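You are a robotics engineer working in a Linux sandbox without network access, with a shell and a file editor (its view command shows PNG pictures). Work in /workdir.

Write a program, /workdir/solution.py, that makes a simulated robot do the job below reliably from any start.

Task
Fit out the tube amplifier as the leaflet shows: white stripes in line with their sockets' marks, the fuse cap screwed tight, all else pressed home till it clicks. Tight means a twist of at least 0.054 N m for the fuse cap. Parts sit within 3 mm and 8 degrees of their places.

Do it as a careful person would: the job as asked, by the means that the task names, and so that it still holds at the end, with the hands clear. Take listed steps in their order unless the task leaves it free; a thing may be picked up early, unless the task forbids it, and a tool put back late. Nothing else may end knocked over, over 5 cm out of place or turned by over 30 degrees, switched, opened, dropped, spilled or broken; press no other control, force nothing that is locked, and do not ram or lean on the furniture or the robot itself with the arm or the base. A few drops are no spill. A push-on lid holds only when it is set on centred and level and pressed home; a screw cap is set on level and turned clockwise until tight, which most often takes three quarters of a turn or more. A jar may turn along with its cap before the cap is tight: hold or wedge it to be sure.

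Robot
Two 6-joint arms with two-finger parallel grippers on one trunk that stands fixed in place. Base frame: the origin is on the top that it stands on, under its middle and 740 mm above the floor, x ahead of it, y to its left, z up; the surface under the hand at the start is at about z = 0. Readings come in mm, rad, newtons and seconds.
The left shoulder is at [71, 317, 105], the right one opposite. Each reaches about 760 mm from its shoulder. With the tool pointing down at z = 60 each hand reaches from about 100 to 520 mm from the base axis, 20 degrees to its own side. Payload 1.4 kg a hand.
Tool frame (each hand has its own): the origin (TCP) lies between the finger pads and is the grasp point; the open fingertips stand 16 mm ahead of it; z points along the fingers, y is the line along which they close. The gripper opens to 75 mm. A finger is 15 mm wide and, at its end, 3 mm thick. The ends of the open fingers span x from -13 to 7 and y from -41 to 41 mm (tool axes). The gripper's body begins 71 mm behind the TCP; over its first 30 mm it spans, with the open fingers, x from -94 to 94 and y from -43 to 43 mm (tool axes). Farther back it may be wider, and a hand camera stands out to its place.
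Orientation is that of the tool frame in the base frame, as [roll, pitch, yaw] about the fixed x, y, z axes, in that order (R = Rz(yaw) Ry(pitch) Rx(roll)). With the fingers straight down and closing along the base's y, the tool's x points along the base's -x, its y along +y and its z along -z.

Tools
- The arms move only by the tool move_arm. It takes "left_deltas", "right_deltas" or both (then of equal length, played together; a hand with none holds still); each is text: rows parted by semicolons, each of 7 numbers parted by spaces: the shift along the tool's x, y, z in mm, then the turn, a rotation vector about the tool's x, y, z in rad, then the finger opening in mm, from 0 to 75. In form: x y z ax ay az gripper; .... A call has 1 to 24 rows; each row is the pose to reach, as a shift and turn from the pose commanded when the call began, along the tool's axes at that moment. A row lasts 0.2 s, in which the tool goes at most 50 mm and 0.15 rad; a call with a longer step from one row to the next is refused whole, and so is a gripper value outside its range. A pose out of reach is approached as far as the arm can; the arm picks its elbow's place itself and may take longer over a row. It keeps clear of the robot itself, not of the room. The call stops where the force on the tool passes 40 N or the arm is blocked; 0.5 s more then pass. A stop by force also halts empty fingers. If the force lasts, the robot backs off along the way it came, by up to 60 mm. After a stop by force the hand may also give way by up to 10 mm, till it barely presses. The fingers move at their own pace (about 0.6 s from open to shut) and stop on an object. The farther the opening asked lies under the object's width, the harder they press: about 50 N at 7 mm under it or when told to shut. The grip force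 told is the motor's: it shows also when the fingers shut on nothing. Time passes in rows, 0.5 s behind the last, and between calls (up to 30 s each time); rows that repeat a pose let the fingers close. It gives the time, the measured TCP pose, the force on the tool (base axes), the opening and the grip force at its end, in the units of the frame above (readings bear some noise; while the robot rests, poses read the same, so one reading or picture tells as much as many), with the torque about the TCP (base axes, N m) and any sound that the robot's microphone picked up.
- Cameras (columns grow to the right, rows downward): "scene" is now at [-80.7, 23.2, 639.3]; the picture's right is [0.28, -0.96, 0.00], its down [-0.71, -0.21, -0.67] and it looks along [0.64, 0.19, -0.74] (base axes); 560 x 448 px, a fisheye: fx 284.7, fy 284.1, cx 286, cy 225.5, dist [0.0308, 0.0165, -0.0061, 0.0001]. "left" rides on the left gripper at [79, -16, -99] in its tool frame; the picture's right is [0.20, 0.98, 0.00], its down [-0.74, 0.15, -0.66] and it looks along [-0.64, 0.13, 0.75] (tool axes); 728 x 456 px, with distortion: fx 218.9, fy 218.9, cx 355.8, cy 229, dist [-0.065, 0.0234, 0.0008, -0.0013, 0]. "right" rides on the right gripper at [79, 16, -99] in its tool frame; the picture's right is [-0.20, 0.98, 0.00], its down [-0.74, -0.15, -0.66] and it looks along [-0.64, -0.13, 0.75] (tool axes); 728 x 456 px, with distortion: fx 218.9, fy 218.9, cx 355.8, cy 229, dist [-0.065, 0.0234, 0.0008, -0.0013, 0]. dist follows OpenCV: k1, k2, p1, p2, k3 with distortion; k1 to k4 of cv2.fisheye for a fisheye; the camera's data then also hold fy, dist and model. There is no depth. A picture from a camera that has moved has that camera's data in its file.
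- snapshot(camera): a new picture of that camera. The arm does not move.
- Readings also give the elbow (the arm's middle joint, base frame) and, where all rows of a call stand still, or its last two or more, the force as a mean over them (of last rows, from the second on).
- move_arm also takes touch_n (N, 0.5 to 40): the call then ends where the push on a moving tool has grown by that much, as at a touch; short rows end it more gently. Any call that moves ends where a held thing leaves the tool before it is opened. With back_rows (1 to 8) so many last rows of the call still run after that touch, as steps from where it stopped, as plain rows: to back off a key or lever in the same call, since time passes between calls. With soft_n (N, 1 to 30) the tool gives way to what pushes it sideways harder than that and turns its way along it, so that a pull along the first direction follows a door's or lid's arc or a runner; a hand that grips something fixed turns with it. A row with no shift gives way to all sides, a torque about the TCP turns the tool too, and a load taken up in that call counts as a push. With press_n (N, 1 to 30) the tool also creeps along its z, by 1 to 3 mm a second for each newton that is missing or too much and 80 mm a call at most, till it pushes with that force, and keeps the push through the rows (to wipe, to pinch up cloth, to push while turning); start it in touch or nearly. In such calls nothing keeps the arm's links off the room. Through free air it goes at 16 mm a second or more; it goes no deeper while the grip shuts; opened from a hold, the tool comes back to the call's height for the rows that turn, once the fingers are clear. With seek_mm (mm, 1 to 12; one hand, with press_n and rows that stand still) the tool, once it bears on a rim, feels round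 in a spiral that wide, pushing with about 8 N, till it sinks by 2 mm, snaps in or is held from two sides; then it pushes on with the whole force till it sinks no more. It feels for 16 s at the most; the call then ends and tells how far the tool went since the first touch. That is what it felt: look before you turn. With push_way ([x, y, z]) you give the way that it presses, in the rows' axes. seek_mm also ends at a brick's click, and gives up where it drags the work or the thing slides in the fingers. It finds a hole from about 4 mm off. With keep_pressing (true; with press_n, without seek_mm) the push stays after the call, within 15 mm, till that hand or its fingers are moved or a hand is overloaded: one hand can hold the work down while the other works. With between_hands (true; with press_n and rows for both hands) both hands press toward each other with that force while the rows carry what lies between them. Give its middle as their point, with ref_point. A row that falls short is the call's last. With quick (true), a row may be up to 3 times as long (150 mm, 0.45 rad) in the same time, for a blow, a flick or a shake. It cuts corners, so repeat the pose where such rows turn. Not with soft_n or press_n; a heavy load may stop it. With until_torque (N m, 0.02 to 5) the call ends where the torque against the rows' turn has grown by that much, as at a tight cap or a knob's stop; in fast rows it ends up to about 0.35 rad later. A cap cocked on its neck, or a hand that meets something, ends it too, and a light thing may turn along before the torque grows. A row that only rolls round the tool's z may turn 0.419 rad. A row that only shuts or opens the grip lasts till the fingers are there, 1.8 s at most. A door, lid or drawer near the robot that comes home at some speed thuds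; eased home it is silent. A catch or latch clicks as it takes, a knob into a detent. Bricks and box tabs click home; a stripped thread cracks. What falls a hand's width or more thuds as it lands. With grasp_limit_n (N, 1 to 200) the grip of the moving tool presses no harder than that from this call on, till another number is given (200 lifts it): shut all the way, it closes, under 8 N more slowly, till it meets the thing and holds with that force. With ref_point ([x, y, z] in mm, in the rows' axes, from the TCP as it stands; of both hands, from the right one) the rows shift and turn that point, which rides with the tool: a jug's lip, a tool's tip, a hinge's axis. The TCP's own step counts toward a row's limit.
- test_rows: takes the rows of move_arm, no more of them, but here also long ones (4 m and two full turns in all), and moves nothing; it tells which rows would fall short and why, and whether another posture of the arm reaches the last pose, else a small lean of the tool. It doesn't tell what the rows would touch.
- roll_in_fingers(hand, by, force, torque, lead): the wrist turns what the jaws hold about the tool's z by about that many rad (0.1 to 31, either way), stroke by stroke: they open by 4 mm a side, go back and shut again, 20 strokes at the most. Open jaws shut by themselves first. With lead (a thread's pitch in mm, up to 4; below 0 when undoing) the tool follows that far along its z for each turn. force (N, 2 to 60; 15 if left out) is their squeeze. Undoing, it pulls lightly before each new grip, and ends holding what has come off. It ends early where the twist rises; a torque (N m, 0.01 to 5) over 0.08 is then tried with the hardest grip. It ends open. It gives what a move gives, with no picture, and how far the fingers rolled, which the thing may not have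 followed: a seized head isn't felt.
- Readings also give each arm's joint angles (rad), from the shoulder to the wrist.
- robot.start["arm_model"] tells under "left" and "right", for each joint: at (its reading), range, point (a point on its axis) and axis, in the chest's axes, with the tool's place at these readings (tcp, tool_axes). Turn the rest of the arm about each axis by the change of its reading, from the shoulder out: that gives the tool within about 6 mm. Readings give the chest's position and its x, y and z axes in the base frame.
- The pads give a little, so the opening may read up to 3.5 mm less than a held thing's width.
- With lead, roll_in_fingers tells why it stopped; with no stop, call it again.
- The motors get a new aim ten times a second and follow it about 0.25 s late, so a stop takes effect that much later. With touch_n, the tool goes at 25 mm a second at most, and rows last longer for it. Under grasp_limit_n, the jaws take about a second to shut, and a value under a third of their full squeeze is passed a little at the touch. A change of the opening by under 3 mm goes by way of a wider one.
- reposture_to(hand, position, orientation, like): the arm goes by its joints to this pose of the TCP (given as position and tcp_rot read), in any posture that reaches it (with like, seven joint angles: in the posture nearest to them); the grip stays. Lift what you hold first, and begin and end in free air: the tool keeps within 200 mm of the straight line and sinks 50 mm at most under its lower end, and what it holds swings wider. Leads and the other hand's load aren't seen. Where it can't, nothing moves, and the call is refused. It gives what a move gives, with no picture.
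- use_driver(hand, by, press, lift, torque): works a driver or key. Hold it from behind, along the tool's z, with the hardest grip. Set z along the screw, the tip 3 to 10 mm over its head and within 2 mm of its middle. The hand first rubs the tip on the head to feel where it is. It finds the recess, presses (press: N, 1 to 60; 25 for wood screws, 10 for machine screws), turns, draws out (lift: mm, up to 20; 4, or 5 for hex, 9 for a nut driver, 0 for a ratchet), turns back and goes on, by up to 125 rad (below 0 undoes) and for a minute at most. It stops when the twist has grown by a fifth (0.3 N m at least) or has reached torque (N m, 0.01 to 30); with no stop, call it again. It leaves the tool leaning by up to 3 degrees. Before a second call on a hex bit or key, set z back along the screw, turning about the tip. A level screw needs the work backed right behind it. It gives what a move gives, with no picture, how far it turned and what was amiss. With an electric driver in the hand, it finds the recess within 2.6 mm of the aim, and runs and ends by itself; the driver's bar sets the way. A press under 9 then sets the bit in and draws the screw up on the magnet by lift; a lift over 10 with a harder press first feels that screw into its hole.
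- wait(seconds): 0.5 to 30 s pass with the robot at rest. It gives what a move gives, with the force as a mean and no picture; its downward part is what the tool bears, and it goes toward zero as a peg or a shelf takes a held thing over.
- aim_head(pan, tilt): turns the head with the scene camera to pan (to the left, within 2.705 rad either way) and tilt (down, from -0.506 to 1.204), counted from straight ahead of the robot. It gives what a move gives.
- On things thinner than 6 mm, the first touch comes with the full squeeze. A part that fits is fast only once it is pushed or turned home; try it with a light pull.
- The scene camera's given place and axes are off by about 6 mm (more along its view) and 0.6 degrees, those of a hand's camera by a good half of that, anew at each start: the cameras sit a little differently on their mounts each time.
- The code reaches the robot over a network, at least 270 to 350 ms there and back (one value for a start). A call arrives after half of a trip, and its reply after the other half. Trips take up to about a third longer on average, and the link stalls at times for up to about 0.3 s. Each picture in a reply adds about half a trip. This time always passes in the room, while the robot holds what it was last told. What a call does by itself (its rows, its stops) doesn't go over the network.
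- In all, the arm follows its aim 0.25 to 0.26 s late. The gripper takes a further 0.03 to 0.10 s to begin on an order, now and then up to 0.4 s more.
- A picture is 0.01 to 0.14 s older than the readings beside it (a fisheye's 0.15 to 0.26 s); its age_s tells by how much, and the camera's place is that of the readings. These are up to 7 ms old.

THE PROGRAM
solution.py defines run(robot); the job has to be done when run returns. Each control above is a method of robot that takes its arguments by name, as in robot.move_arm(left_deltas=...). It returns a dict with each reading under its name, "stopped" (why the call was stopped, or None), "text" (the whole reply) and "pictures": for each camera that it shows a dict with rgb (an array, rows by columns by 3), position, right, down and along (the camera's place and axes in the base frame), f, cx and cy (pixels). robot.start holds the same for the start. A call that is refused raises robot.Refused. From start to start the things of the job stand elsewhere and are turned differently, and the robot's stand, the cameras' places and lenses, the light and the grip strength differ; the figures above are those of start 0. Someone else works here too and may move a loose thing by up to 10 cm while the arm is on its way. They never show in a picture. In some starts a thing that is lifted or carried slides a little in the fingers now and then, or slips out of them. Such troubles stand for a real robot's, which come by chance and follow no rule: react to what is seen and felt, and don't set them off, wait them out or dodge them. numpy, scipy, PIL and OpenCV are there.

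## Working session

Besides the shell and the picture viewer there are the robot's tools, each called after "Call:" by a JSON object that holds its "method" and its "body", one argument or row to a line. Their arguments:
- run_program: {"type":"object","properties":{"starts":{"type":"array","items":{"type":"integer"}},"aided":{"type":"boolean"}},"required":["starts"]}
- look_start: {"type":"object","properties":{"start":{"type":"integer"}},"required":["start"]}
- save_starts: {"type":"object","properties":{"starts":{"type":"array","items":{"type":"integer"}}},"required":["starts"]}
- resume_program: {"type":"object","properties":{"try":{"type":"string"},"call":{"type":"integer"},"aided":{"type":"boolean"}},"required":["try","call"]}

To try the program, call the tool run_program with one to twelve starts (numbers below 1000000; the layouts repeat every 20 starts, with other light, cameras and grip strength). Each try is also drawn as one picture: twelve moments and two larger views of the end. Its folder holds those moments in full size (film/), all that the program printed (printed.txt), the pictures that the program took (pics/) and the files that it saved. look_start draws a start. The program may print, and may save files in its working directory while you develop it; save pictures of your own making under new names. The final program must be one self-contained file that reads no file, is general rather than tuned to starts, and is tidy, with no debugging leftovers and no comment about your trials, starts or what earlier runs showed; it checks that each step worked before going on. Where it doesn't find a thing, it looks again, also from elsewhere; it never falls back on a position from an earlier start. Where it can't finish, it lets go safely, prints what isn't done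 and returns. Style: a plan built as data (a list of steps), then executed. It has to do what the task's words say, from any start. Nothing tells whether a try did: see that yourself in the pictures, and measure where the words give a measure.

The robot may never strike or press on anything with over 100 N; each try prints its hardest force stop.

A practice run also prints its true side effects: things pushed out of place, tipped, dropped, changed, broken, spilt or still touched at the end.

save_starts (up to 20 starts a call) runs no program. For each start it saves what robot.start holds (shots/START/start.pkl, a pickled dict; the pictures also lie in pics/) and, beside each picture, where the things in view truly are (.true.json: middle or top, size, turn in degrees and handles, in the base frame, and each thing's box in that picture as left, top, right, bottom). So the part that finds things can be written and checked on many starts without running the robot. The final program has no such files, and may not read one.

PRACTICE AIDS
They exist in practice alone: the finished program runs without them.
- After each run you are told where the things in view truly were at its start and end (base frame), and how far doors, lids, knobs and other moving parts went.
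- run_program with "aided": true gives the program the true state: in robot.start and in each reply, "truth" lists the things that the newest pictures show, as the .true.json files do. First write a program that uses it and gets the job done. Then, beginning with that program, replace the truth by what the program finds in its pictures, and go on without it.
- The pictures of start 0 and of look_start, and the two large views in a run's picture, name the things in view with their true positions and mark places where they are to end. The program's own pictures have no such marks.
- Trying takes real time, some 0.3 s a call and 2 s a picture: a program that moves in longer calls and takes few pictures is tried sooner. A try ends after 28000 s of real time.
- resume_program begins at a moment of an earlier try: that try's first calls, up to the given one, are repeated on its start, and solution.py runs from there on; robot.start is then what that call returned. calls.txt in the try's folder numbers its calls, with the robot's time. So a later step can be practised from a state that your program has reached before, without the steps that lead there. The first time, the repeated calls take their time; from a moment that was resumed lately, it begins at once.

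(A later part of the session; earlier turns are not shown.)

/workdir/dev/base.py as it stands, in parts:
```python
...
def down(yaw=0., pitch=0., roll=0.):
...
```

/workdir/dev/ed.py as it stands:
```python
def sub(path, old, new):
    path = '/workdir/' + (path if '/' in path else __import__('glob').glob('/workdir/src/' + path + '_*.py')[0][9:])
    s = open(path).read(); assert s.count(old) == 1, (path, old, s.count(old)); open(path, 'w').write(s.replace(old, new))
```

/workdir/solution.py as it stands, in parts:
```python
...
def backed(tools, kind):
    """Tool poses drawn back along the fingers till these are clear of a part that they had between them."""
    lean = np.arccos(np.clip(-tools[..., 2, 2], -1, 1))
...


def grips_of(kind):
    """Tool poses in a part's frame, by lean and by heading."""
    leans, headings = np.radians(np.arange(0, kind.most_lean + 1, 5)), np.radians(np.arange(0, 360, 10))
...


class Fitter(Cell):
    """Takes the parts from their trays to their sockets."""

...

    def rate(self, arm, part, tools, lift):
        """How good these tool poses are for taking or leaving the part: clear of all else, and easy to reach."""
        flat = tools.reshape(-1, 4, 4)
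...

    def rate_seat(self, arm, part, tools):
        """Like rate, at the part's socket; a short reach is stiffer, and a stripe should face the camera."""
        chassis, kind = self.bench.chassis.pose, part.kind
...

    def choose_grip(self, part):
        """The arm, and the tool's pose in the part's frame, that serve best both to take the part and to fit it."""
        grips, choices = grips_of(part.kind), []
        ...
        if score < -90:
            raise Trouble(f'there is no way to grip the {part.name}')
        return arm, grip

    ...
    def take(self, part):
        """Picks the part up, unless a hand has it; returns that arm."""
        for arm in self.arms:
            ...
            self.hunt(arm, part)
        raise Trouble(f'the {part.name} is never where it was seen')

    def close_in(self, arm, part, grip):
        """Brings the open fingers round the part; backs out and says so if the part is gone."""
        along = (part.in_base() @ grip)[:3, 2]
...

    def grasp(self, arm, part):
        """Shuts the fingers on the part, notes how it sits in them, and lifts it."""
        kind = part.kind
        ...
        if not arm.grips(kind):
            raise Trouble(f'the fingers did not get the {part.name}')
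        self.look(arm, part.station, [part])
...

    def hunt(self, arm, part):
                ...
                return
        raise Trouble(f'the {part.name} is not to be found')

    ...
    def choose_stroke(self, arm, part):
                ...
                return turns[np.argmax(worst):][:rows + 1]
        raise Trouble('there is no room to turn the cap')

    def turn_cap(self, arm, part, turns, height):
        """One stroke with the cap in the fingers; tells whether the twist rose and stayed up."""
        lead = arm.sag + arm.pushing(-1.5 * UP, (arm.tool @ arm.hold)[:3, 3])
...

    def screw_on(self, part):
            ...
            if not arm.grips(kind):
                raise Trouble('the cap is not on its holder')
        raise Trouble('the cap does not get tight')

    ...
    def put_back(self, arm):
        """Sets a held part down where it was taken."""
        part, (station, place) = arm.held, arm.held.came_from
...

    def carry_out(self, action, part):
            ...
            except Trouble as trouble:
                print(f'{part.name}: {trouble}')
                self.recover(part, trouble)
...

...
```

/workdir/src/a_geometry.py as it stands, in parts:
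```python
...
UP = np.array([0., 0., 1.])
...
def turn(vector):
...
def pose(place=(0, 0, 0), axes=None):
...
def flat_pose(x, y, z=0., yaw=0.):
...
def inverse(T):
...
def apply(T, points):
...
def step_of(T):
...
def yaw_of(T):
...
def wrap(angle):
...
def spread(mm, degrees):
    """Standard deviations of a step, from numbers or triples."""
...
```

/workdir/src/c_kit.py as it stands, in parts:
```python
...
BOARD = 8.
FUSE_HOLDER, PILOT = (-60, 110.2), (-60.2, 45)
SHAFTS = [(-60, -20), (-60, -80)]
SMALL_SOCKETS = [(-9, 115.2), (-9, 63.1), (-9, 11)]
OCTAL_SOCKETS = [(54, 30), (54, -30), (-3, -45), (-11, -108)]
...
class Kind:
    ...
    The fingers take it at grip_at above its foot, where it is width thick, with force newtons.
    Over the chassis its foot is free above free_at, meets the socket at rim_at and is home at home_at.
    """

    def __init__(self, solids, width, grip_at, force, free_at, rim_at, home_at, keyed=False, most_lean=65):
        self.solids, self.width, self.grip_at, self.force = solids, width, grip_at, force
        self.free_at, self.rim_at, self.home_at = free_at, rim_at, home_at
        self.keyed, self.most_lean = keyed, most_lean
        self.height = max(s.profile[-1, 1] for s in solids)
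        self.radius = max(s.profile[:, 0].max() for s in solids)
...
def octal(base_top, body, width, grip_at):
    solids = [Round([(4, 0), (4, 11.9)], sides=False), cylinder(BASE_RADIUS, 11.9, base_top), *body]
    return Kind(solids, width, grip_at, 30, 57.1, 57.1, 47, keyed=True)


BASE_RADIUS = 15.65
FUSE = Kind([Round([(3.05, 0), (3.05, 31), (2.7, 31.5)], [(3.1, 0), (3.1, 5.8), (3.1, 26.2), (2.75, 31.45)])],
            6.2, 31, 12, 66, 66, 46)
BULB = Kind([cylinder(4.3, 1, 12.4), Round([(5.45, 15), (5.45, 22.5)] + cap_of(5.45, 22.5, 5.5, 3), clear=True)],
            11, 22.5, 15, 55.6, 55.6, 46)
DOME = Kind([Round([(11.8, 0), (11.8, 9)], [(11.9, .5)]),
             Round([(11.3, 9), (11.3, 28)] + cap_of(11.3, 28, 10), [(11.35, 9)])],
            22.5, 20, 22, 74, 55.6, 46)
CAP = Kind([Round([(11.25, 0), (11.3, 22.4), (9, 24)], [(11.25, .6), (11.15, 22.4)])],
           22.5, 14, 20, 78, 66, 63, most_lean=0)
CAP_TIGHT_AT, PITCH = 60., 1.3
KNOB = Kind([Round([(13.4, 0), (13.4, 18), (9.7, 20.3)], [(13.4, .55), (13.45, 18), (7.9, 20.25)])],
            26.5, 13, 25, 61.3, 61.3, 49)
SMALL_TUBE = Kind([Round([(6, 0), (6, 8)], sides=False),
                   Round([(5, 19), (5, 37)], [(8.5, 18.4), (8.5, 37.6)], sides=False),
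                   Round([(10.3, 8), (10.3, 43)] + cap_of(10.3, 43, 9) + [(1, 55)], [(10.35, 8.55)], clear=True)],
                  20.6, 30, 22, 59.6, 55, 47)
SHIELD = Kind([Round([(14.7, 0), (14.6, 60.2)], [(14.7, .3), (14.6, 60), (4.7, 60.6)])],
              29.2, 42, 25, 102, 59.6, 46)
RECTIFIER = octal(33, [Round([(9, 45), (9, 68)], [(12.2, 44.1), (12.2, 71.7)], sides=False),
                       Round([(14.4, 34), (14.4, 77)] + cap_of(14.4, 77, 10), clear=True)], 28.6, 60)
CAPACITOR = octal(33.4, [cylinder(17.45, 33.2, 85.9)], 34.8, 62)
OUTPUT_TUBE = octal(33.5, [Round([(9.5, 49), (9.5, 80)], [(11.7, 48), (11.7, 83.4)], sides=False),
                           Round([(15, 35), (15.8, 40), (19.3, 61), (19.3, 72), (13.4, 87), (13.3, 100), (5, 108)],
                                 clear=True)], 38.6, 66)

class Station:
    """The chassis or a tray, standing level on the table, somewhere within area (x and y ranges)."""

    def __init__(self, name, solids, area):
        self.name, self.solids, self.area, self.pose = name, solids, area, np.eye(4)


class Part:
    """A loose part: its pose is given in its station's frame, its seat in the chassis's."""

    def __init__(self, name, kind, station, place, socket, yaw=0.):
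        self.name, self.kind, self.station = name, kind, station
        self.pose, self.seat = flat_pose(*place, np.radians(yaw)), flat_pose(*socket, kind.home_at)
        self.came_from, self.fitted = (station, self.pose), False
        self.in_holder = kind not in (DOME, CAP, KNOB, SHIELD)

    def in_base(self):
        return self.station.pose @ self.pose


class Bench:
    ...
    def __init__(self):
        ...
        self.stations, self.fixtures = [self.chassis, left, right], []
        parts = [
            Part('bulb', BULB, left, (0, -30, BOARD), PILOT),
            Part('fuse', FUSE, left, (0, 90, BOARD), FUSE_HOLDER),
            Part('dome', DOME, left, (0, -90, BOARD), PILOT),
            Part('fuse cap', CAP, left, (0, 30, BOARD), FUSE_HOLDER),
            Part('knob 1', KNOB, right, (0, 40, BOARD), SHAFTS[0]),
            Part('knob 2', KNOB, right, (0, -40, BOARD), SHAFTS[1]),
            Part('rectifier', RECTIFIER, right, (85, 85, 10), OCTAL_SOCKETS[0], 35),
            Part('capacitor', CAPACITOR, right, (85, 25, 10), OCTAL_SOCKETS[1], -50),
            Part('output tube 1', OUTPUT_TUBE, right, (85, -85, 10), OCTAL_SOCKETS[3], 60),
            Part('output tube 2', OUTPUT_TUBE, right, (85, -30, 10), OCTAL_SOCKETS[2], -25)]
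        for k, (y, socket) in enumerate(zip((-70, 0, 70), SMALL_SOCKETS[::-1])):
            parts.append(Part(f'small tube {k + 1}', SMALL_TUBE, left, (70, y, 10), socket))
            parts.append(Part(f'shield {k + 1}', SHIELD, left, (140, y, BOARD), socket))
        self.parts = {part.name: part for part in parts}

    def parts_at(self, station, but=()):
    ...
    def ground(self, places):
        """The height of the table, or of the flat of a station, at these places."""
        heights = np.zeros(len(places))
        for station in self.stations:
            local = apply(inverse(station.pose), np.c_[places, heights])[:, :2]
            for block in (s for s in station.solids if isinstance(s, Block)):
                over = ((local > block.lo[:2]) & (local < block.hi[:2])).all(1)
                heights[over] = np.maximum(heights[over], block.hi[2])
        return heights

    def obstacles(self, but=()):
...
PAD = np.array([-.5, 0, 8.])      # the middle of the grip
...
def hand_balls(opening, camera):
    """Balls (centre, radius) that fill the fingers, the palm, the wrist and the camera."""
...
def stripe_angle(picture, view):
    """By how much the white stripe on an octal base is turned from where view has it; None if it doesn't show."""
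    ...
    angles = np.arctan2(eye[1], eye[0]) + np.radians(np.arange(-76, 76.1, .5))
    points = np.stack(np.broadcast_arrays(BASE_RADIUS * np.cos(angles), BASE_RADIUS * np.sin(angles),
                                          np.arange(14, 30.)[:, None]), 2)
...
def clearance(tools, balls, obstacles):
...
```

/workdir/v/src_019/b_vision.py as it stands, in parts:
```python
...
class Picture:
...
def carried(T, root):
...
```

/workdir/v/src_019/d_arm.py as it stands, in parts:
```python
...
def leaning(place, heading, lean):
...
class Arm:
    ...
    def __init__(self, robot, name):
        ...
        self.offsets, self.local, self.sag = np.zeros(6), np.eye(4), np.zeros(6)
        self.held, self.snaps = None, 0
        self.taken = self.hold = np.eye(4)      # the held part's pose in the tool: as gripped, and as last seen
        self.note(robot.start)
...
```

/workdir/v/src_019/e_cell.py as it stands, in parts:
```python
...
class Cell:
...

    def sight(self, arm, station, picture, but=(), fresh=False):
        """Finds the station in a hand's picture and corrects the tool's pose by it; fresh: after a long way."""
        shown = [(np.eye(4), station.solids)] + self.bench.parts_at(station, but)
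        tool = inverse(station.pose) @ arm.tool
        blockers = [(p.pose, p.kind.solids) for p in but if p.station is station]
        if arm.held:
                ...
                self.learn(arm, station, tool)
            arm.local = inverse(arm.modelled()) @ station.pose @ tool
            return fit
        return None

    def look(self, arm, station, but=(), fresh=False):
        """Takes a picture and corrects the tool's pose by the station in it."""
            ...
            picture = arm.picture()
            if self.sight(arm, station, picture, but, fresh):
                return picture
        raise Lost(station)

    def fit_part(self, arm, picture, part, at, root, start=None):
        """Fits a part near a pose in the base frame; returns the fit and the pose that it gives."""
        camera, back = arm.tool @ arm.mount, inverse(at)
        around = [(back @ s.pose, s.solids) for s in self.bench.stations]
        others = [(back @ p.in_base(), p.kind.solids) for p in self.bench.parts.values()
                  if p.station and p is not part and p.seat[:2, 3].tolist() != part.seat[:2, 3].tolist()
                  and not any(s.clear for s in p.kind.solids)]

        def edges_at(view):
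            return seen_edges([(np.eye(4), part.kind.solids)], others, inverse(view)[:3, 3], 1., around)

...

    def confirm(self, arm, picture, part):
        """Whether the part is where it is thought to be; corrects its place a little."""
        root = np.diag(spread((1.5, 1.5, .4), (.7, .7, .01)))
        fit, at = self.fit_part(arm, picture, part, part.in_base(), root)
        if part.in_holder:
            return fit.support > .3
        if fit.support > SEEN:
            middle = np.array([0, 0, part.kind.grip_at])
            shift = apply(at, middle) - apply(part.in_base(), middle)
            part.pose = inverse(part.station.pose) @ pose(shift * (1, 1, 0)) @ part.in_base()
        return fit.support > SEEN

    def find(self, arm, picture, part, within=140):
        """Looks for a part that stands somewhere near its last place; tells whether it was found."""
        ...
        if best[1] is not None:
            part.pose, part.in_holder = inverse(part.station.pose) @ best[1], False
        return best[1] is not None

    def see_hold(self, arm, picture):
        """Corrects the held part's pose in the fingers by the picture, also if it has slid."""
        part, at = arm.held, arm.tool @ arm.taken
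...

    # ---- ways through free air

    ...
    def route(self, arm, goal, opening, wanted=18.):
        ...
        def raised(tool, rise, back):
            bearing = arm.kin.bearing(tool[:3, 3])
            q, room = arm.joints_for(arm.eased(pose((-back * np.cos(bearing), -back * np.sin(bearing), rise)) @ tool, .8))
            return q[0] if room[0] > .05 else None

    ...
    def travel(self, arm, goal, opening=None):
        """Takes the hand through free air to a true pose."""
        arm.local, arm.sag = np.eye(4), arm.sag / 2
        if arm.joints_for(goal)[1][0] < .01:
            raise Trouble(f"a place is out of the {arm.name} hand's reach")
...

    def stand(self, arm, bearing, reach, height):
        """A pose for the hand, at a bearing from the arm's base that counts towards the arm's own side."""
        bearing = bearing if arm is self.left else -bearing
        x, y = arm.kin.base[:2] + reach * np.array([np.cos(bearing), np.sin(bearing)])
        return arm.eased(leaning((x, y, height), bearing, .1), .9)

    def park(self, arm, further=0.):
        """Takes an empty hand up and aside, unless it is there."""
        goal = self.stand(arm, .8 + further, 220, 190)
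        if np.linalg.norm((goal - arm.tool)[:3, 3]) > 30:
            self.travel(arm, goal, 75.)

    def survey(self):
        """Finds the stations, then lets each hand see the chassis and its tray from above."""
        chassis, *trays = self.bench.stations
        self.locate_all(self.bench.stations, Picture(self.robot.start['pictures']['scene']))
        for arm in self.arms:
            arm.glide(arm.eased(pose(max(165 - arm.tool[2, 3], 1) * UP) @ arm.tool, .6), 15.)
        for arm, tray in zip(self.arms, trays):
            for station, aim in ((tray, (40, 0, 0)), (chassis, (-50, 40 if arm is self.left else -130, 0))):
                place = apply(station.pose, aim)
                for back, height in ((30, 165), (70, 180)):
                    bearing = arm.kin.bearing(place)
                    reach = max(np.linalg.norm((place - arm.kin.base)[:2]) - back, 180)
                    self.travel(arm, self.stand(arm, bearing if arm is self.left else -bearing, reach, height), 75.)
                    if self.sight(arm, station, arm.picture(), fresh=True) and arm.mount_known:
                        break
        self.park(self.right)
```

```bash
cd /workdir && export OMP_NUM_THREADS=1 && cp -r src v/src_pre20 && python3 - <<'EOF'
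exec(open('/workdir/dev/ed.py').read())
# ---- kit: seats
sub('c', '''class Part:
    """A loose part: its pose is given in its station's frame, its seat in the chassis's."""

    def __init__(self, name, kind, station, place, socket, yaw=0.):
        self.name, self.kind, self.station = name, kind, station
        self.pose, self.seat = flat_pose(*place, np.radians(yaw)), flat_pose(*socket, kind.home_at)
        self.came_from, self.fitted = (station, self.pose), False
        self.in_holder = kind not in (DOME, CAP, KNOB, SHIELD)

    def in_base(self):
        return self.station.pose @ self.pose
''', '''class Seat:
    """A place for an upright part in a station: its foot is free above free, meets a rim at rim and ends at home."""

    def __init__(self, station, place, free, rim, home):
        self.station, self.place = station, np.array(place, float)
        self.free, self.rim, self.home = free, rim, home

    def in_base(self, turned=0., height=None, off=(0, 0)):
        """The part's pose on this seat's axis, or off beside it."""
        return self.station.pose @ flat_pose(*(self.place + off), self.home if height is None else height, turned)


class Part:
    """A loose part, with its socket and its place on a tray. Its pose is given in the frame of its station."""

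    def __init__(self, name, kind, socket, store, yaw=0.):
        self.name, self.kind, self.socket, self.store = name, kind, socket, store
        self.fitted, self.hand = False, None
        self.settle(store, np.radians(yaw))

    def settle(self, seat, turned=0., height=None):
        self.station, self.in_holder = seat.station, seat.rim > seat.home
        self.pose = inverse(seat.station.pose) @ seat.in_base(turned, height)

    def in_base(self):
        return self.station.pose @ self.pose
''')
sub('c', '''        parts = [
            Part('bulb', BULB, left, (0, -30, BOARD), PILOT),
            Part('fuse', FUSE, left, (0, 90, BOARD), FUSE_HOLDER),
            Part('dome', DOME, left, (0, -90, BOARD), PILOT),
            Part('fuse cap', CAP, left, (0, 30, BOARD), FUSE_HOLDER),
            Part('knob 1', KNOB, right, (0, 40, BOARD), SHAFTS[0]),
            Part('knob 2', KNOB, right, (0, -40, BOARD), SHAFTS[1]),
            Part('rectifier', RECTIFIER, right, (85, 85, 10), OCTAL_SOCKETS[0], 35),
            Part('capacitor', CAPACITOR, right, (85, 25, 10), OCTAL_SOCKETS[1], -50),
            Part('output tube 1', OUTPUT_TUBE, right, (85, -85, 10), OCTAL_SOCKETS[3], 60),
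            Part('output tube 2', OUTPUT_TUBE, right, (85, -30, 10), OCTAL_SOCKETS[2], -25)]
        for k, (y, socket) in enumerate(zip((-70, 0, 70), SMALL_SOCKETS[::-1])):
            parts.append(Part(f'small tube {k + 1}', SMALL_TUBE, left, (70, y, 10), socket))
            parts.append(Part(f'shield {k + 1}', SHIELD, left, (140, y, BOARD), socket))
        self.parts = {part.name: part for part in parts}
''', '''        self.parts = {}
        for name, kind, socket, tray, (x, y, z), yaw in KIT:
            tray = left if tray == 'left' else right
            rim = tray.height_at(np.array([(x, y)]))[0]
            seats = Seat(self.chassis, socket, *kind.heights), Seat(tray, (x, y), rim, rim, z)
            self.parts[name] = Part(name, kind, *seats, yaw)
''')
sub('c', '''

class Station:''', '''
# Each part's name, kind and socket; then its tray, and its place and turn (degrees) there.
KIT = [
    ('bulb', BULB, PILOT, 'left', (0, -30, BOARD), 0),
    ('fuse', FUSE, FUSE_HOLDER, 'left', (0, 90, BOARD), 0),
    ('dome', DOME, PILOT, 'left', (0, -90, BOARD), 0),
    ('fuse cap', CAP, FUSE_HOLDER, 'left', (0, 30, BOARD), 0),
    ('knob 1', KNOB, SHAFTS[0], 'right', (0, 40, BOARD), 0),
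    ('knob 2', KNOB, SHAFTS[1], 'right', (0, -40, BOARD), 0),
    ('small tube 1', SMALL_TUBE, SMALL_SOCKETS[2], 'left', (70, -70, 10), 0),
    ('small tube 2', SMALL_TUBE, SMALL_SOCKETS[1], 'left', (70, 0, 10), 0),
    ('small tube 3', SMALL_TUBE, SMALL_SOCKETS[0], 'left', (70, 70, 10), 0),
    ('shield 1', SHIELD, SMALL_SOCKETS[2], 'left', (140, -70, BOARD), 0),
    ('shield 2', SHIELD, SMALL_SOCKETS[1], 'left', (140, 0, BOARD), 0),
    ('shield 3', SHIELD, SMALL_SOCKETS[0], 'left', (140, 70, BOARD), 0),
    ('rectifier', RECTIFIER, OCTAL_SOCKETS[0], 'right', (85, 85, 10), 35),
    ('capacitor', CAPACITOR, OCTAL_SOCKETS[1], 'right', (85, 25, 10), -50),
    ('output tube 1', OUTPUT_TUBE, OCTAL_SOCKETS[3], 'right', (85, -85, 10), 60),
    ('output tube 2', OUTPUT_TUBE, OCTAL_SOCKETS[2], 'right', (85, -30, 10), -25)]


class Station:''')
sub('c', '''        self.name, self.solids, self.area, self.pose = name, solids, area, np.eye(4)
''', '''        self.name, self.solids, self.area, self.pose = name, solids, area, np.eye(4)

    def height_at(self, places):
        """The height of its flats at these places (its own x and y); nought beside it."""
        blocks = [s for s in self.solids if isinstance(s, Block)]
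        return np.max([((places > b.lo[:2]) & (places < b.hi[:2])).all(1) * b.hi[2] for b in blocks], 0)
''')
sub('c', '''        heights = np.zeros(len(places))
        for station in self.stations:
            local = apply(inverse(station.pose), np.c_[places, heights])[:, :2]
            for block in (s for s in station.solids if isinstance(s, Block)):
                over = ((local > block.lo[:2]) & (local < block.hi[:2])).all(1)
                heights[over] = np.maximum(heights[over], block.hi[2])
        return heights
''', '''        points = np.c_[places, np.zeros(len(places))]
        return np.max([s.height_at(apply(inverse(s.pose), points)[:, :2]) for s in self.stations], 0)
''')
sub('c', '''    Over the chassis its foot is free above free_at, meets the socket at rim_at and is home at home_at.
    """

    def __init__(self, solids, width, grip_at, force, free_at, rim_at, home_at, keyed=False, most_lean=65):
        self.solids, self.width, self.grip_at, self.force = solids, width, grip_at, force
        self.free_at, self.rim_at, self.home_at = free_at, rim_at, home_at
        self.keyed, self.most_lean = keyed, most_lean
''', '''    heights: those of its socket, as a Seat takes them.
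    """

    def __init__(self, solids, width, grip_at, force, heights, keyed=False, most_lean=65):
        self.solids, self.width, self.grip_at, self.force = solids, width, grip_at, force
        self.heights, self.keyed, self.most_lean = heights, keyed, most_lean
''')
sub('c', '30, 57.1, 57.1, 47, keyed', '30, (57.1, 57.1, 47), keyed')
sub('c', '31, 12, 66, 66, 46)', '31, 12, (66, 66, 46))')
sub('c', '15, 55.6, 55.6, 46)', '15, (55.6, 55.6, 46))')
sub('c', '22, 74, 55.6, 46)', '22, (74, 55.6, 46))')
sub('c', '20, 78, 66, 63, most', '20, (78, 66, 63), most')
sub('c', '25, 61.3, 61.3, 49)', '25, (61.3, 61.3, 49))')
sub('c', '22, 59.6, 55, 47)', '22, (59.6, 55, 47))')
sub('c', '25, 102, 59.6, 46)', '25, (102, 59.6, 46))')
sub('c', 'BASE_RADIUS = 15.65\n', 'BASE_RADIUS, STRIPE_RADIUS = 15.65, 16.35\n')
sub('c', 'BASE_RADIUS * np.cos(angles), BASE_RADIUS * np.sin(angles)', 'STRIPE_RADIUS * np.cos(angles), STRIPE_RADIUS * np.sin(angles)')
EOF
grep -n "\.seat\|came_from\|_at\b" src/[d-g]*.py | grep -v "edges_at\|grip_at\|parts_at\|open_at" | cut -c1-150 | wc -l
```

```text
28
```

```bash
cd /workdir && python3 - <<'EOF'
import glob,re,numpy as np
for d in sorted(glob.glob('runs/01[89]_start*')):
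    L=open(d+'/log.txt').read().split('\n')
    i=[k for k,l in enumerate(L) if 'INSERT fuse cap' in l]; j=[k for k,l in enumerate(L) if 'LEAVE fuse cap' in l]
    if not i or not j: continue
    L=L[i[0]:j[0]]; k=[k for k,l in enumerate(L) if 'SINK' in l][0]; rows=0; tw=[]
    for l in L[k:]:
        m=re.search(r'rows (\d+) foot.*Tz (\S+) w',l)
        if m: rows+=int(m[1]); tw.append(float(m[2]))
    tw=np.array(tw); free=tw[:-3]
    print(d[5:], 'turns %.2f'%(rows*6/360),'strokes',sum('SINK' in l for l in L[k+1:]),'free mean %.2f sd %.2f max %.2f'%(free.mean(),free.std(),free.max()),'last',tw[-4:])
EOF
```

```text
018_start20 turns 2.00 strokes 5 free mean 0.06 sd 0.03 max 0.10 last [-0.04  0.04  0.14  0.42]
018_start22 turns 2.00 strokes 5 free mean 0.05 sd 0.02 max 0.11 last [0.08 0.05 0.15 0.45]
018_start24 turns 2.05 strokes 6 free mean 0.05 sd 0.03 max 0.12 last [0.07 0.07 0.14 0.47]
018_start25 turns 2.07 strokes 6 free mean 0.06 sd 0.03 max 0.12 last [0.07 0.19 0.3  0.22]
018_start26 turns 2.05 strokes 6 free mean 0.05 sd 0.02 max 0.09 last [0.06 0.08 0.14 0.4 ]
018_start27 turns 2.05 strokes 6 free mean 0.04 sd 0.04 max 0.09 last [0.06 0.05 0.12 0.36]
019_start28 turns 2.05 strokes 6 free mean 0.05 sd 0.03 max 0.10 last [0.09 0.05 0.17 0.37]
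019_start29 turns 2.07 strokes 6 free mean 0.05 sd 0.02 max 0.09 last [0.09 0.05 0.3  0.28]
019_start30 turns 2.05 strokes 6 free mean 0.05 sd 0.03 max 0.10 last [0.1  0.06 0.13 0.48]
019_start31 turns 2.07 strokes 6 free mean 0.06 sd 0.02 max 0.11 last [0.07 0.13 0.3  0.27]
019_start32 turns 2.05 strokes 6 free mean 0.06 sd 0.02 max 0.11 last [0.04 0.05 0.14 0.34]
019_start33 turns 2.05 strokes 6 free mean 0.06 sd 0.03 max 0.11 last [0.04 0.04 0.17 0.41]
019_start34 turns 2.05 strokes 6 free mean 0.06 sd 0.03 max 0.11 last [0.02 0.08 0.1  0.48]
019_start35 turns 2.07 strokes 6 free mean 0.06 sd 0.03 max 0.10 last [0.07 0.12 0.29 0.2 ]
019_start36 turns 2.07 strokes 6 free mean 0.05 sd 0.02 max 0.10 last [0.05 0.13 0.28 0.36]
019_start37 turns 2.05 strokes 6 free mean 0.06 sd 0.03 max 0.14 last [0.08 0.1  0.18 0.4 ]
019_start38 turns 2.02 strokes 7 free mean 0.06 sd 0.03 max 0.11 last [0.06 0.12 0.16 0.41]
019_start39 turns 2.05 strokes 6 free mean 0.05 sd 0.02 max 0.09 last [0.06 0.09 0.14 0.34]
```

```bash
cd /workdir && export OMP_NUM_THREADS=1 && python3 - <<'EOF'
exec(open('/workdir/dev/ed.py').read())
sub('c', '''        self.fitted, self.hand = False, None
''', '''        self.fitted = False
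        self.hand, self.grip, self.shunned = None, None, []     # the arm and grip chosen last, and those that failed
''')
sub('d', '''        self.held, self.snaps = None, 0
''', '''        self.held, self.snaps, self.travelled = None, 0, True
''')
sub('e', '''    def sight(self, arm, station, picture, but=(), fresh=False):
        """Finds the station in a hand's picture and corrects the tool's pose by it; fresh: after a long way."""
        shown = [(np.eye(4), station.solids)] + self.bench.parts_at(station, but)
        tool = inverse(station.pose) @ arm.tool
''', '''    def sight(self, arm, station, picture, but=()):
        """Finds the station in a hand's picture and corrects the tool's pose by it; but: parts not to rely on."""
        shown = [(np.eye(4), station.solids)] + self.bench.parts_at(station, but)
        tool, fresh = inverse(station.pose) @ arm.tool, arm.travelled
''')
sub('e', '''            arm.local = inverse(arm.modelled()) @ station.pose @ tool
''', '''            arm.local, arm.travelled = inverse(arm.modelled()) @ station.pose @ tool, False
''')
sub('e', '''    def look(self, arm, station, but=(), fresh=False):''', '''    def look(self, arm, station, but=()):''')
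sub('e', '''self.sight(arm, station, picture, but, fresh):''', '''self.sight(arm, station, picture, but):''')
sub('e', '''        raise Lost(station)

''', '''        raise Lost(station)

    def views_of(self, arm, part):
        """Pictures of a part's place: from here, if that is near, then from higher up and from both sides."""
        place = part.in_base()[:3, 3]
        if arm.miss(part.in_base())[0] < 110:
            yield self.look(arm, part.station, [part])
        for aside, back in ((0, 40), (.3, 0), (-.3, 0), (0, -40)):
            self.hover(arm, place, back, aside)
            yield self.look(arm, part.station, [part])

''')
sub('e', '''                  if p.station and p is not part and p.seat[:2, 3].tolist() != part.seat[:2, 3].tolist()
                  and not any(s.clear for s in p.kind.solids)]
''', '''                  if p.station and p is not part and not any(s.clear for s in p.kind.solids)]
''')
s = open('src/e_cell.py').read()
a, b = s.index('    def confirm('), s.index('    def find(')
s = s[:a] + '''    def confirm(self, arm, picture, part):
        """Whether the part is where it is thought to be (None: out of sight); corrects its place a little."""
        root = np.diag(spread((1.5, 1.5, .4), (.7, .7, .01)))
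        fit, at = self.fit_part(arm, picture, part, part.in_base(), root)
        if fit.support < (.3 if part.in_holder else SEEN):
            return False if fit.count > 60 else None
        if not part.in_holder:
            middle = np.array([0, 0, part.kind.grip_at])
            shift = apply(at, middle) - apply(part.in_base(), middle)
            part.pose = inverse(part.station.pose) @ pose(shift * (1, 1, 0)) @ part.in_base()
        return True

''' + s[b:]
a, b = s.index('    def see_hold('), s.index('    # ---- ways through free air')
s = s[:a] + '''    def see_hold(self, arm):
        """Looks at the station below and at the held part; corrects its pose in the fingers, also if it has slid."""
        pad = inverse(arm.taken) @ pose(PAD)
        pad[:3, :3] = turn((0, 0, np.arctan2(-pad[0, 1], pad[1, 1])))
        root, fits = carried(pad, np.diag(spread((.45, .25, .6), (.3, .7, .01)))), []
        for slide in (0, 2.5, 5, 7.5, 10, 12.5, -2.5):
            fit, found = self.fit_part(arm, picture, arm.held, arm.tool @ arm.taken @ pose(-slide * UP), root)
            merit = (fit.support * fit.count + 4.5) / (fit.count + 15) - (.07 if slide else 0)
            fits.append((merit, slide, fit, found))
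        _, slide, fit, found = max(fits, key=lambda f: f[0])
        if fit.support > .5 and fit.count > 40:
            arm.hold = inverse(arm.tool) @ found
            arm.taken = arm.hold if slide else arm.taken
        angle = stripe_angle(picture, inverse(arm.mount) @ arm.hold) if arm.held.kind.keyed else None
        if angle:
            arm.hold, arm.taken = (T @ flat_pose(0, 0, 0, angle) for T in (arm.hold, arm.taken))

'''.replace('def see_hold(self, arm):', 'def see_hold(self, arm, picture):').replace('Looks at the station below and at the held part; corrects its pose in the fingers, also if it has slid.', "Corrects the held part's pose in the fingers by the picture, also if it has slid.") + s[b:]
open('src/e_cell.py', 'w').write(s)
sub('e', '''            part.pose, part.in_holder = inverse(part.station.pose) @ best[1], False
''', '''            x, y, z = apply(inverse(part.station.pose), best[1][:3, 3])
            part.store = Seat(part.station, (x, y), z, z, z)
            part.settle(part.store, yaw_of(part.pose))
''')
sub('e', '''        arm.local, arm.sag = np.eye(4), arm.sag / 2
''', '''        arm.local, arm.sag, arm.travelled = np.eye(4), arm.sag / 2, True
''')
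sub('e', '''            q, room = arm.joints_for(arm.eased(pose((-back * np.cos(bearing), -back * np.sin(bearing), rise)) @ tool, .8))
''', '''            shift = pose((-back * np.cos(bearing), -back * np.sin(bearing), rise))
            q, room = arm.joints_for(arm.eased(shift @ tool, .8))
''')
s = open('src/e_cell.py').read()
a = s.index('    def stand(')
s = s[:a] + '''    def stand(self, arm, bearing, reach, height):
        """A pose for the open hand at a bearing from the arm's base: this high, or as high as clears all below."""
        x, y = arm.kin.base[:2] + reach * np.array([np.cos(bearing), np.sin(bearing)])
        for z in height + np.arange(0, 100, 15):
            tool = arm.eased(leaning((x, y, z), bearing, .1), .9)
            if clearance(tool[None], arm.balls(75.), self.bench.obstacles())[0] > 20:
                break
        return tool

    def hover(self, arm, place, back, aside=0., height=150):
        """Takes the open hand to where it looks down at a place: back from it (mm) and aside (rad)."""
        reach = np.clip(np.linalg.norm((place - arm.kin.base)[:2]) - back, 180, 470)
        self.travel(arm, self.stand(arm, arm.kin.bearing(place) + aside, reach, height), 75.)

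    def park(self, arm, further=0.):
        """Takes a hand up and aside, unless it is there."""
        goal = self.stand(arm, (.8 + further) * (1 if arm is self.left else -1), 220, 190)
        if np.linalg.norm((goal - arm.tool)[:3, 3]) > 30:
            self.travel(arm, goal, None if arm.held else 75.)

    def survey(self):
        """Finds the stations, then lets each hand see the chassis and its tray from above."""
        chassis, *trays = self.bench.stations
        self.locate_all(self.bench.stations, Picture(self.robot.start['pictures']['scene']))
        for arm in self.arms:
            arm.glide(arm.eased(pose(max(165 - arm.tool[2, 3], 1) * UP) @ arm.tool, .6), 15.)
        for arm, tray in zip(self.arms, trays):
            for station, aim in ((tray, (40, 0, 0)), (chassis, (-50, 40 if arm is self.left else -130, 0))):
                for back, height in ((30, 165), (70, 180)):
                    self.hover(arm, apply(station.pose, aim), back, height=height)
                    if self.sight(arm, station, arm.picture()) and arm.mount_known:
                        break
        self.park(self.right)


'''
open('src/e_cell.py', 'w').write(s)
EOF
cat > src/f_work.py <<'EOF'
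# ---------------------------------------------------------------- the work

SPARE = 8.              # mm between the part and each open finger
HOPELESS = -90.         # the rating of a pose that can't be used
ROW = np.radians(6)     # the cap's turn in one row
TIGHT = .15             # N m of twist, well above the wrist's friction plus what the cap needs


def backed(tools, kind):
    """Tool poses drawn back along the fingers till these are clear of a part that they had between them."""
    lean = np.arccos(np.clip(-tools[..., 2, 2], -1, 1))
    way = 17 + np.minimum((kind.height - kind.grip_at + 4) / np.maximum(np.cos(lean), .1),
                          (kind.radius + 14) / np.maximum(np.sin(lean), .1))
    result = tools.copy()
    result[..., :3, 3] -= way[..., None] * tools[..., :3, 2]
    return result


def grips_of(kind):
    """Tool poses in a part's frame, by lean and by heading."""
    leans, headings = np.radians(np.arange(0, kind.most_lean + 1, 5)), np.radians(np.arange(0, 360, 10))
    tools = np.array([[leaning((0, 0, 0), heading, lean) for heading in headings] for lean in leans])
    tools[..., :3, 3] = kind.grip_at * UP - tools[..., :3, :3] @ PAD
    return tools


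class Fitter(Cell):
    """Takes the parts from their trays to their sockets."""

    # ---- choosing

    def rate(self, arm, part, tools, lift):
        """How good these tool poses are for taking or leaving the part: clear of all else, and easy to reach."""
        flat = tools.reshape(-1, 4, 4)
        aside = np.abs(wrap(heading_of(flat) - arm.kin.bearing(flat[:, :3, 3])))
        scores, ok = np.full(len(flat), -np.inf), np.flatnonzero((aside < 2) & (flat[:, 2, 2] < -.2))
        back, room = backed(flat, part.kind), np.ones(len(flat))
        for choices in ([flat], [pose(lift * UP) @ flat], [back, arm.outward(back, EASE - .05)]):
            if len(ok):
                room[ok] = np.minimum(room[ok], np.max([arm.joints_for(poses[ok])[1] for poses in choices], 0))
                ok = ok[room[ok] > .08]
        if len(ok):
            balls, obstacles = hand_balls(part.kind.width + 2 * SPARE, arm.mount[:3, 3]), self.bench.obstacles([part])
            tips, rest = (clearance(flat[ok], balls[side], obstacles) for side in (balls[:, 2] > -12, balls[:, 2] <= -12))
            gaps = np.array([tips + 3, np.minimum(rest, clearance(back[ok], balls, obstacles) - 2)])
            reach = np.linalg.norm(flat[ok, :2, 3] - arm.kin.base[:2], axis=1)
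            scores[ok] = (np.minimum(gaps - 12, 0) + 4 * np.minimum(gaps - 6, 0)).sum(0)
            scores[ok] -= 4 * aside[ok] + (reach / 300) ** 2 + 80 * np.maximum(.28 - room[ok], 0)
        return scores.reshape(tools.shape[:-2])

    def rate_socket(self, arm, part, tools):
        """Like rate, at the part's socket; a short reach is stiffer, and a stripe should face the camera."""
        scores = self.rate(arm, part, tools, part.socket.free - part.socket.home + 8)
        scores -= (np.linalg.norm(tools[..., :2, 3] - arm.kin.base[:2], axis=-1) / 300) ** 2
        if part.kind.keyed:
            scores -= 10 * np.maximum(np.abs(wrap(heading_of(tools) - yaw_of(part.socket.in_base()))) - 1., 0)
        return scores

    def choose_grip(self, part):
        """The arm, and the tool's pose in the part's frame, that serve best both to take the part and to fit it."""
        grips, choices = grips_of(part.kind), []
        for arm in self.arms:
            take = self.rate(arm, part, part.in_base() @ grips, 22)
            if np.isfinite(take).any():
                put = self.rate_socket(arm, part, part.socket.in_base() @ grips)
                total = take + (put if part.kind.keyed else put.max(1, keepdims=True)) - np.arange(len(grips))[:, None]
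                for hand, grip in part.shunned:
                    total -= 6 * (hand is arm) * ((grips * grip)[..., :3, :3].sum((2, 3)) > 1 + 2 * np.cos(.3))
                best = np.unravel_index(np.argmax(total), total.shape)
                choices.append((total[best], arm, grips[best]))
        score, arm, grip = max(choices, key=lambda c: c[0], default=(-np.inf, None, None))
        if score < HOPELESS:
            raise Trouble(f'there is no way to grip the {part.name}')
        return arm, grip

    def choose_turn(self, arm, part):
        """The turn in its socket that suits the held part best."""
        turns = [0.] if part.kind.keyed else np.radians(np.arange(0, 360, 10))
        scores = self.rate_socket(arm, part, np.array([part.socket.in_base(t) for t in turns]) @ inverse(arm.hold))
        if scores.max() < HOPELESS:
            raise Trouble(f"the {part.name} can't be fitted as it is held")
        return turns[np.argmax(scores)]

    def choose_stroke(self, arm, part):
        """The longest clockwise run of turns on its holder, a row apart, through which the hand can take the cap."""
        turns = -ROW * np.arange(120)
        scores = self.rate(arm, part, np.array([part.socket.in_base(t) for t in turns]) @ inverse(arm.hold), 25)
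        for rows in range(24, 5, -3):
            worst = [scores[k:k + rows + 1].min() for k in range(60)]
            if max(worst) > -14:
                return turns[np.argmax(worst):][:rows + 1]
        raise Trouble('there is no room to turn the cap')

    # ---- taking

    def take(self, part):
        """Picks the part up, unless a hand has it; returns that arm."""
        if part.station is None:
            return part.hand
        for _ in range(4):
            arm, grip = part.hand, part.grip = self.choose_grip(part)
            self.park(self.arms[arm is self.left])
            self.travel(arm, arm.eased(backed(part.in_base() @ grip, part.kind)), part.kind.width + 2 * SPARE + 2)
            picture = self.look(arm, part.station, [part])
            if self.confirm(arm, picture, part):
                if self.neighbour_moved(arm, picture, part):
                    continue
                if self.close_in(arm, part, grip):
                    return self.grasp(arm, part)
            if not any(self.find(arm, picture, part) for picture in self.views_of(arm, part)):
                raise Trouble(f'the {part.name} is not to be found')
        raise Trouble(f'the {part.name} is never where it was seen')

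    def neighbour_moved(self, arm, picture, part):
        """Whether one of the parts that stand free near this one has a new place."""
        near = [other for other in self.bench.parts.values()
                if other is not part and other.station is part.station and not other.in_holder
                and np.linalg.norm((other.pose - part.pose)[:2, 3]) < 130]
        return any([self.confirm(arm, picture, other) is False and self.find(arm, picture, other, .62)
                    for other in near])

    def close_in(self, arm, part, grip):
        """Brings the open fingers round the part; backs out and says so if the part is gone."""
        along = (part.in_base() @ grip)[:3, 2]
        arm.approach(part.in_base() @ grip, along, tries=1)
        if not self.confirm(arm, self.look(arm, part.station, [part]), part):
            self.draw_back(arm, part)
            return False
        sideways, height = arm.miss(part.in_base() @ grip)
        if sideways > .9 or height > 1.5:
            arm.approach(part.in_base() @ grip, along, within=.9)
        return True

    def grasp(self, arm, part):
        """Shuts the fingers on the part, notes how it sits in them, and lifts it."""
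        kind = part.kind
        arm.shut(kind.force)
        if not arm.grips(kind):
            raise Trouble(f'the fingers did not get the {part.name}')
        self.look(arm, part.station, [part])
        hold = inverse(arm.tool) @ part.in_base()
        arm.taken = arm.hold = pose((0, -apply(hold, kind.grip_at * UP)[1], 0)) @ hold
        arm.held, part.station = part, None
        arm.glide(pose(22 * UP) @ arm.tool, 4.)
        return arm

    # ---- setting down

    def foot(self, arm, seat):
        """How far the held part's foot is beside the seat's axis, and its height."""
        foot = (inverse(seat.station.pose) @ arm.tool @ arm.hold)[:3, 3]
        return np.hypot(*(foot[:2] - seat.place)), foot[2]

    def line_up(self, arm, seat, turned, height, off=(0, 0), within=.7):
        """Brings the held part over a seat, by sight."""
        for _ in range(3):
            arm.approach(seat.in_base(turned, height, off) @ inverse(arm.hold), within=within)
            self.see_hold(arm, self.look(arm, seat.station))
            error = step_of(inverse(seat.in_base(turned, height, off)) @ arm.tool @ arm.hold)
            if np.hypot(*error[:2]) < 1.3 * within and abs(error[2]) < 3 and np.linalg.norm(error[3:]) < .04:
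                return

    def sink(self, arm, seat, turned, off, most, is_home):
        """Lowers the lined-up part in short steps till is_home(its foot's height, the push) holds; tells if it did.

        Where the part sticks, the hand stirs it and pushes harder: with most newtons at most while it is on the rim.
        """
        lead, force = arm.aim - arm.joints, 0.
        for _ in range(16):
            height = self.foot(arm, seat)[1]
            entered, lower = height < seat.rim - 2.5, max(min(height, seat.rim + 1) - 3.5, seat.home - 1)
            if force > (16 if entered else most):
                return False
            goals = [seat.in_base(turned, z, off) for z in np.linspace(height, lower, 4)[1:]]
            for angle in np.arange(9 if force else 0) * np.pi / 4:
                stir = (1.5 if entered else 1 + .8 * min(force, 5)) * np.array([np.cos(angle), np.sin(angle)])
                goals.append(seat.in_base(turned + .06 * arm.held.kind.keyed * np.sin(2 * angle), lower, off + stir))
            aims = arm.joints_for(np.array(goals + goals[2:3] * 2) @ inverse(arm.hold))[0] + lead
            share = np.minimum(np.arange(1, len(aims) + 1) / (3 if force < 3 else 1), 1)
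            arm.play(aims + np.outer(share, arm.pushing(-force * UP, (arm.tool @ arm.hold)[:3, 3])))
            aside, now = self.foot(arm, seat)
            if is_home(now, force):
                return True
            if aside > 4:
                return False
            if now > height - 1.2:
                force += 2.5 if force < 5 else 4
        return False

    def insert(self, arm, seat, turned, is_home):
        """Carries the held part to a seat and gets it home; if it sticks, lifts it and tries again, also beside."""
        self.travel(arm, arm.eased(seat.in_base(turned, seat.free + 16) @ inverse(arm.hold)))
        self.see_hold(arm, self.look(arm, seat.station))
        if seat.free > seat.rim + 6:
            self.line_up(arm, seat, turned, seat.free + 4, within=1.)
        for radial, across, most in ((0, 0, 5), (0, 0, 5), (0, 0, 9), (1.7, 0, 5), (-1.7, 0, 5), (0, 1.5, 5), (0, -1.5, 5)):
            off = (turn(heading_of(inverse(seat.station.pose) @ arm.tool) * UP) @ (radial, across, 0))[:2]
            self.line_up(arm, seat, turned, seat.rim + 4, off)
            if self.sink(arm, seat, turned, off, most, is_home):
                return
            arm.relax()
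            arm.glide(pose((seat.rim + 6 - self.foot(arm, seat)[1]) * UP) @ arm.tool, 3.)
            self.see_hold(arm, self.look(arm, seat.station))
        raise Trouble(f'the {arm.held.name} does not go home')

    def let_go(self, arm, part):
        arm.relax()
        arm.open(part.kind.width + 2 * SPARE - 4)

    def draw_back(self, arm, part):
        """Takes the open fingers away from a part."""
        arm.glide(arm.eased(backed(arm.tool, part.kind), .5), 8.)

    def put_back(self, arm):
        """Sets a held part down where it was taken."""
        part, seat = arm.held, arm.held.store
        self.insert(arm, seat, yaw_of(part.pose), lambda foot, push: foot < seat.home + (4 if push else 1))
        part.settle(seat, yaw_of(part.pose))
        self.let_go(arm, part)
        self.draw_back(arm, part)

    # ---- the steps of the plan

    def fit(self, arm, part, is_home):
        self.insert(arm, part.socket, self.choose_turn(arm, part), is_home)
        part.settle(part.socket)
        self.let_go(arm, part)
        self.draw_back(arm, part)

    def press_in(self, part):
        """Presses a part into its socket till it clicks."""
        if not part.is_in(part.socket):
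            arm = self.take(part)
            snaps = arm.snaps
            self.fit(arm, part, lambda foot, push: arm.snaps > snaps)
        self.inspect(part)

    def drop_in(self, part):
        """Lowers a part into its holder, all the way or till it stands on the bottom."""
        if not part.is_in(part.socket):
            self.fit(self.take(part), part, lambda foot, push: foot < part.socket.home + (12 if push >= 5 else 3.5))
        self.inspect(part)

    def set_on(self, part):
        """Sets the cap on its holder and starts it on the thread."""
        if part.is_in(part.socket):
            return
        arm, seat = self.take(part), part.socket
        turns = self.choose_stroke(arm, part)
        self.insert(arm, seat, turns[0], lambda foot, push: foot < seat.home + (10 if push >= 5 and False else 1.5))
        if self.turn_cap(arm, seat, turns, seat.home):
            arm.glide(seat.in_base(turns[0]) @ inverse(arm.hold))
            raise Trouble('the cap sits askew')
        part.settle(seat, height=seat.home - PITCH * (turns[0] - turns[-1]) / (2 * np.pi))
        self.let_go(arm, part)

    def turn_cap(self, arm, seat, turns, height):
        """One stroke with the cap in the fingers; tells whether the twist rose and stayed up."""
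        lead, risen = arm.sag + arm.pushing(-1.5 * UP, (arm.tool @ arm.hold)[:3, 3]), False
        aims = arm.joints_for([seat.in_base(t, height - 1) @ inverse(arm.hold) for t in turns[1:]])[0] + lead
        while len(aims):
            rows = 1 if risen else 3
            arm.play(aims[:rows])
            if arm.twist > (TIGHT if risen else 2 * TIGHT):
                return True
            aims, risen = aims[rows:], arm.twist > TIGHT
        return False

    def tighten(self, part):
        """Turns the cap clockwise, stroke by stroke, till it is tight."""
        arm, seat, kind = part.hand, part.socket, part.kind
        arm.hold = inverse(part.grip)
        turns = self.choose_stroke(arm, part)
        for _ in range(int(24 / (turns[0] - turns[-1]))):
            height = part.pose[2, 3]
            start = seat.in_base(turns[0], height) @ inverse(arm.hold)
            if max(arm.miss(start)) < 12:
                arm.glide(start)
            else:
                self.travel(arm, arm.eased(backed(start, kind)), kind.width + 2 * SPARE)
            self.look(arm, seat.station, [part])
            arm.approach(seat.in_base(turns[0], height) @ inverse(arm.hold), within=.8, tries=2)
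            arm.shut(30)
            if not arm.grips(kind):
                raise Trouble('the cap is not on its holder')
            tight = self.turn_cap(arm, seat, turns, height)
            sunk = max(height - PITCH * (turns[0] - turns[-1]) / (2 * np.pi), CAP_TIGHT_AT)
            part.settle(seat, height=CAP_TIGHT_AT if tight else sunk)
            self.let_go(arm, part)
            if tight:
                self.draw_back(arm, part)
                return self.inspect(part)
        raise Trouble('the cap does not get tight')

    def inspect(self, part):
        """Sees that a part has stayed in its socket."""
        arm, root = part.hand, np.diag(spread((.3, .3, 1.), (.5, .5, .01)))
        for picture in self.views_of(arm, part):
            if self.fit_part(arm, picture, part, part.in_base(), root)[0].support > .3:
                part.fitted = True
                return
        part.settle(part.store)
        raise Trouble(f'the {part.name} is not in its socket')

    # ---- troubles

    def recover(self, part, trouble, regrip):
        """Gets the hand into free air after a trouble and finds a lost station again; regrip: sets its load down."""
        arm = part.hand
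        if arm:
            if arm.held and not arm.grips(part.kind):
                arm.held = None
                part.settle(part.store, yaw_of(part.pose))
            if arm.held:
                arm.relax()
            elif arm.opening == 0:
                self.let_go(arm, part)
            if arm.tool[2, 3] < 170:
                arm.glide(arm.eased(pose(30 * UP) @ arm.tool if arm.held else backed(arm.tool, part.kind), .5))
        if isinstance(trouble, Lost):
            for each in self.arms:
                self.park(each)
            self.locate_all([trouble.station])
        elif arm and (regrip or not arm.held):
            part.shunned.append((arm, part.grip))
        if regrip and arm and arm.held:
            self.put_back(arm)

    def carry_out(self, action, part):
        """Does one step of the plan; after a trouble it tries again, at last with another grip."""
        trouble = None
        for attempt in range(6):
            try:
                if trouble:
                    self.recover(part, trouble, attempt in (2, 4))
                return getattr(self, action)(part)
            except Trouble as error:
                trouble = error
                print(f'{part.name}: {trouble}')
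        raise trouble

    def give_up(self, part, trouble):
        """Frees the hand, and sets down what it holds."""
        for _ in range(3):
            try:
                return self.recover(part, trouble, True)
            except Trouble as error:
                trouble = error
EOF
```

```text
(no output)
```

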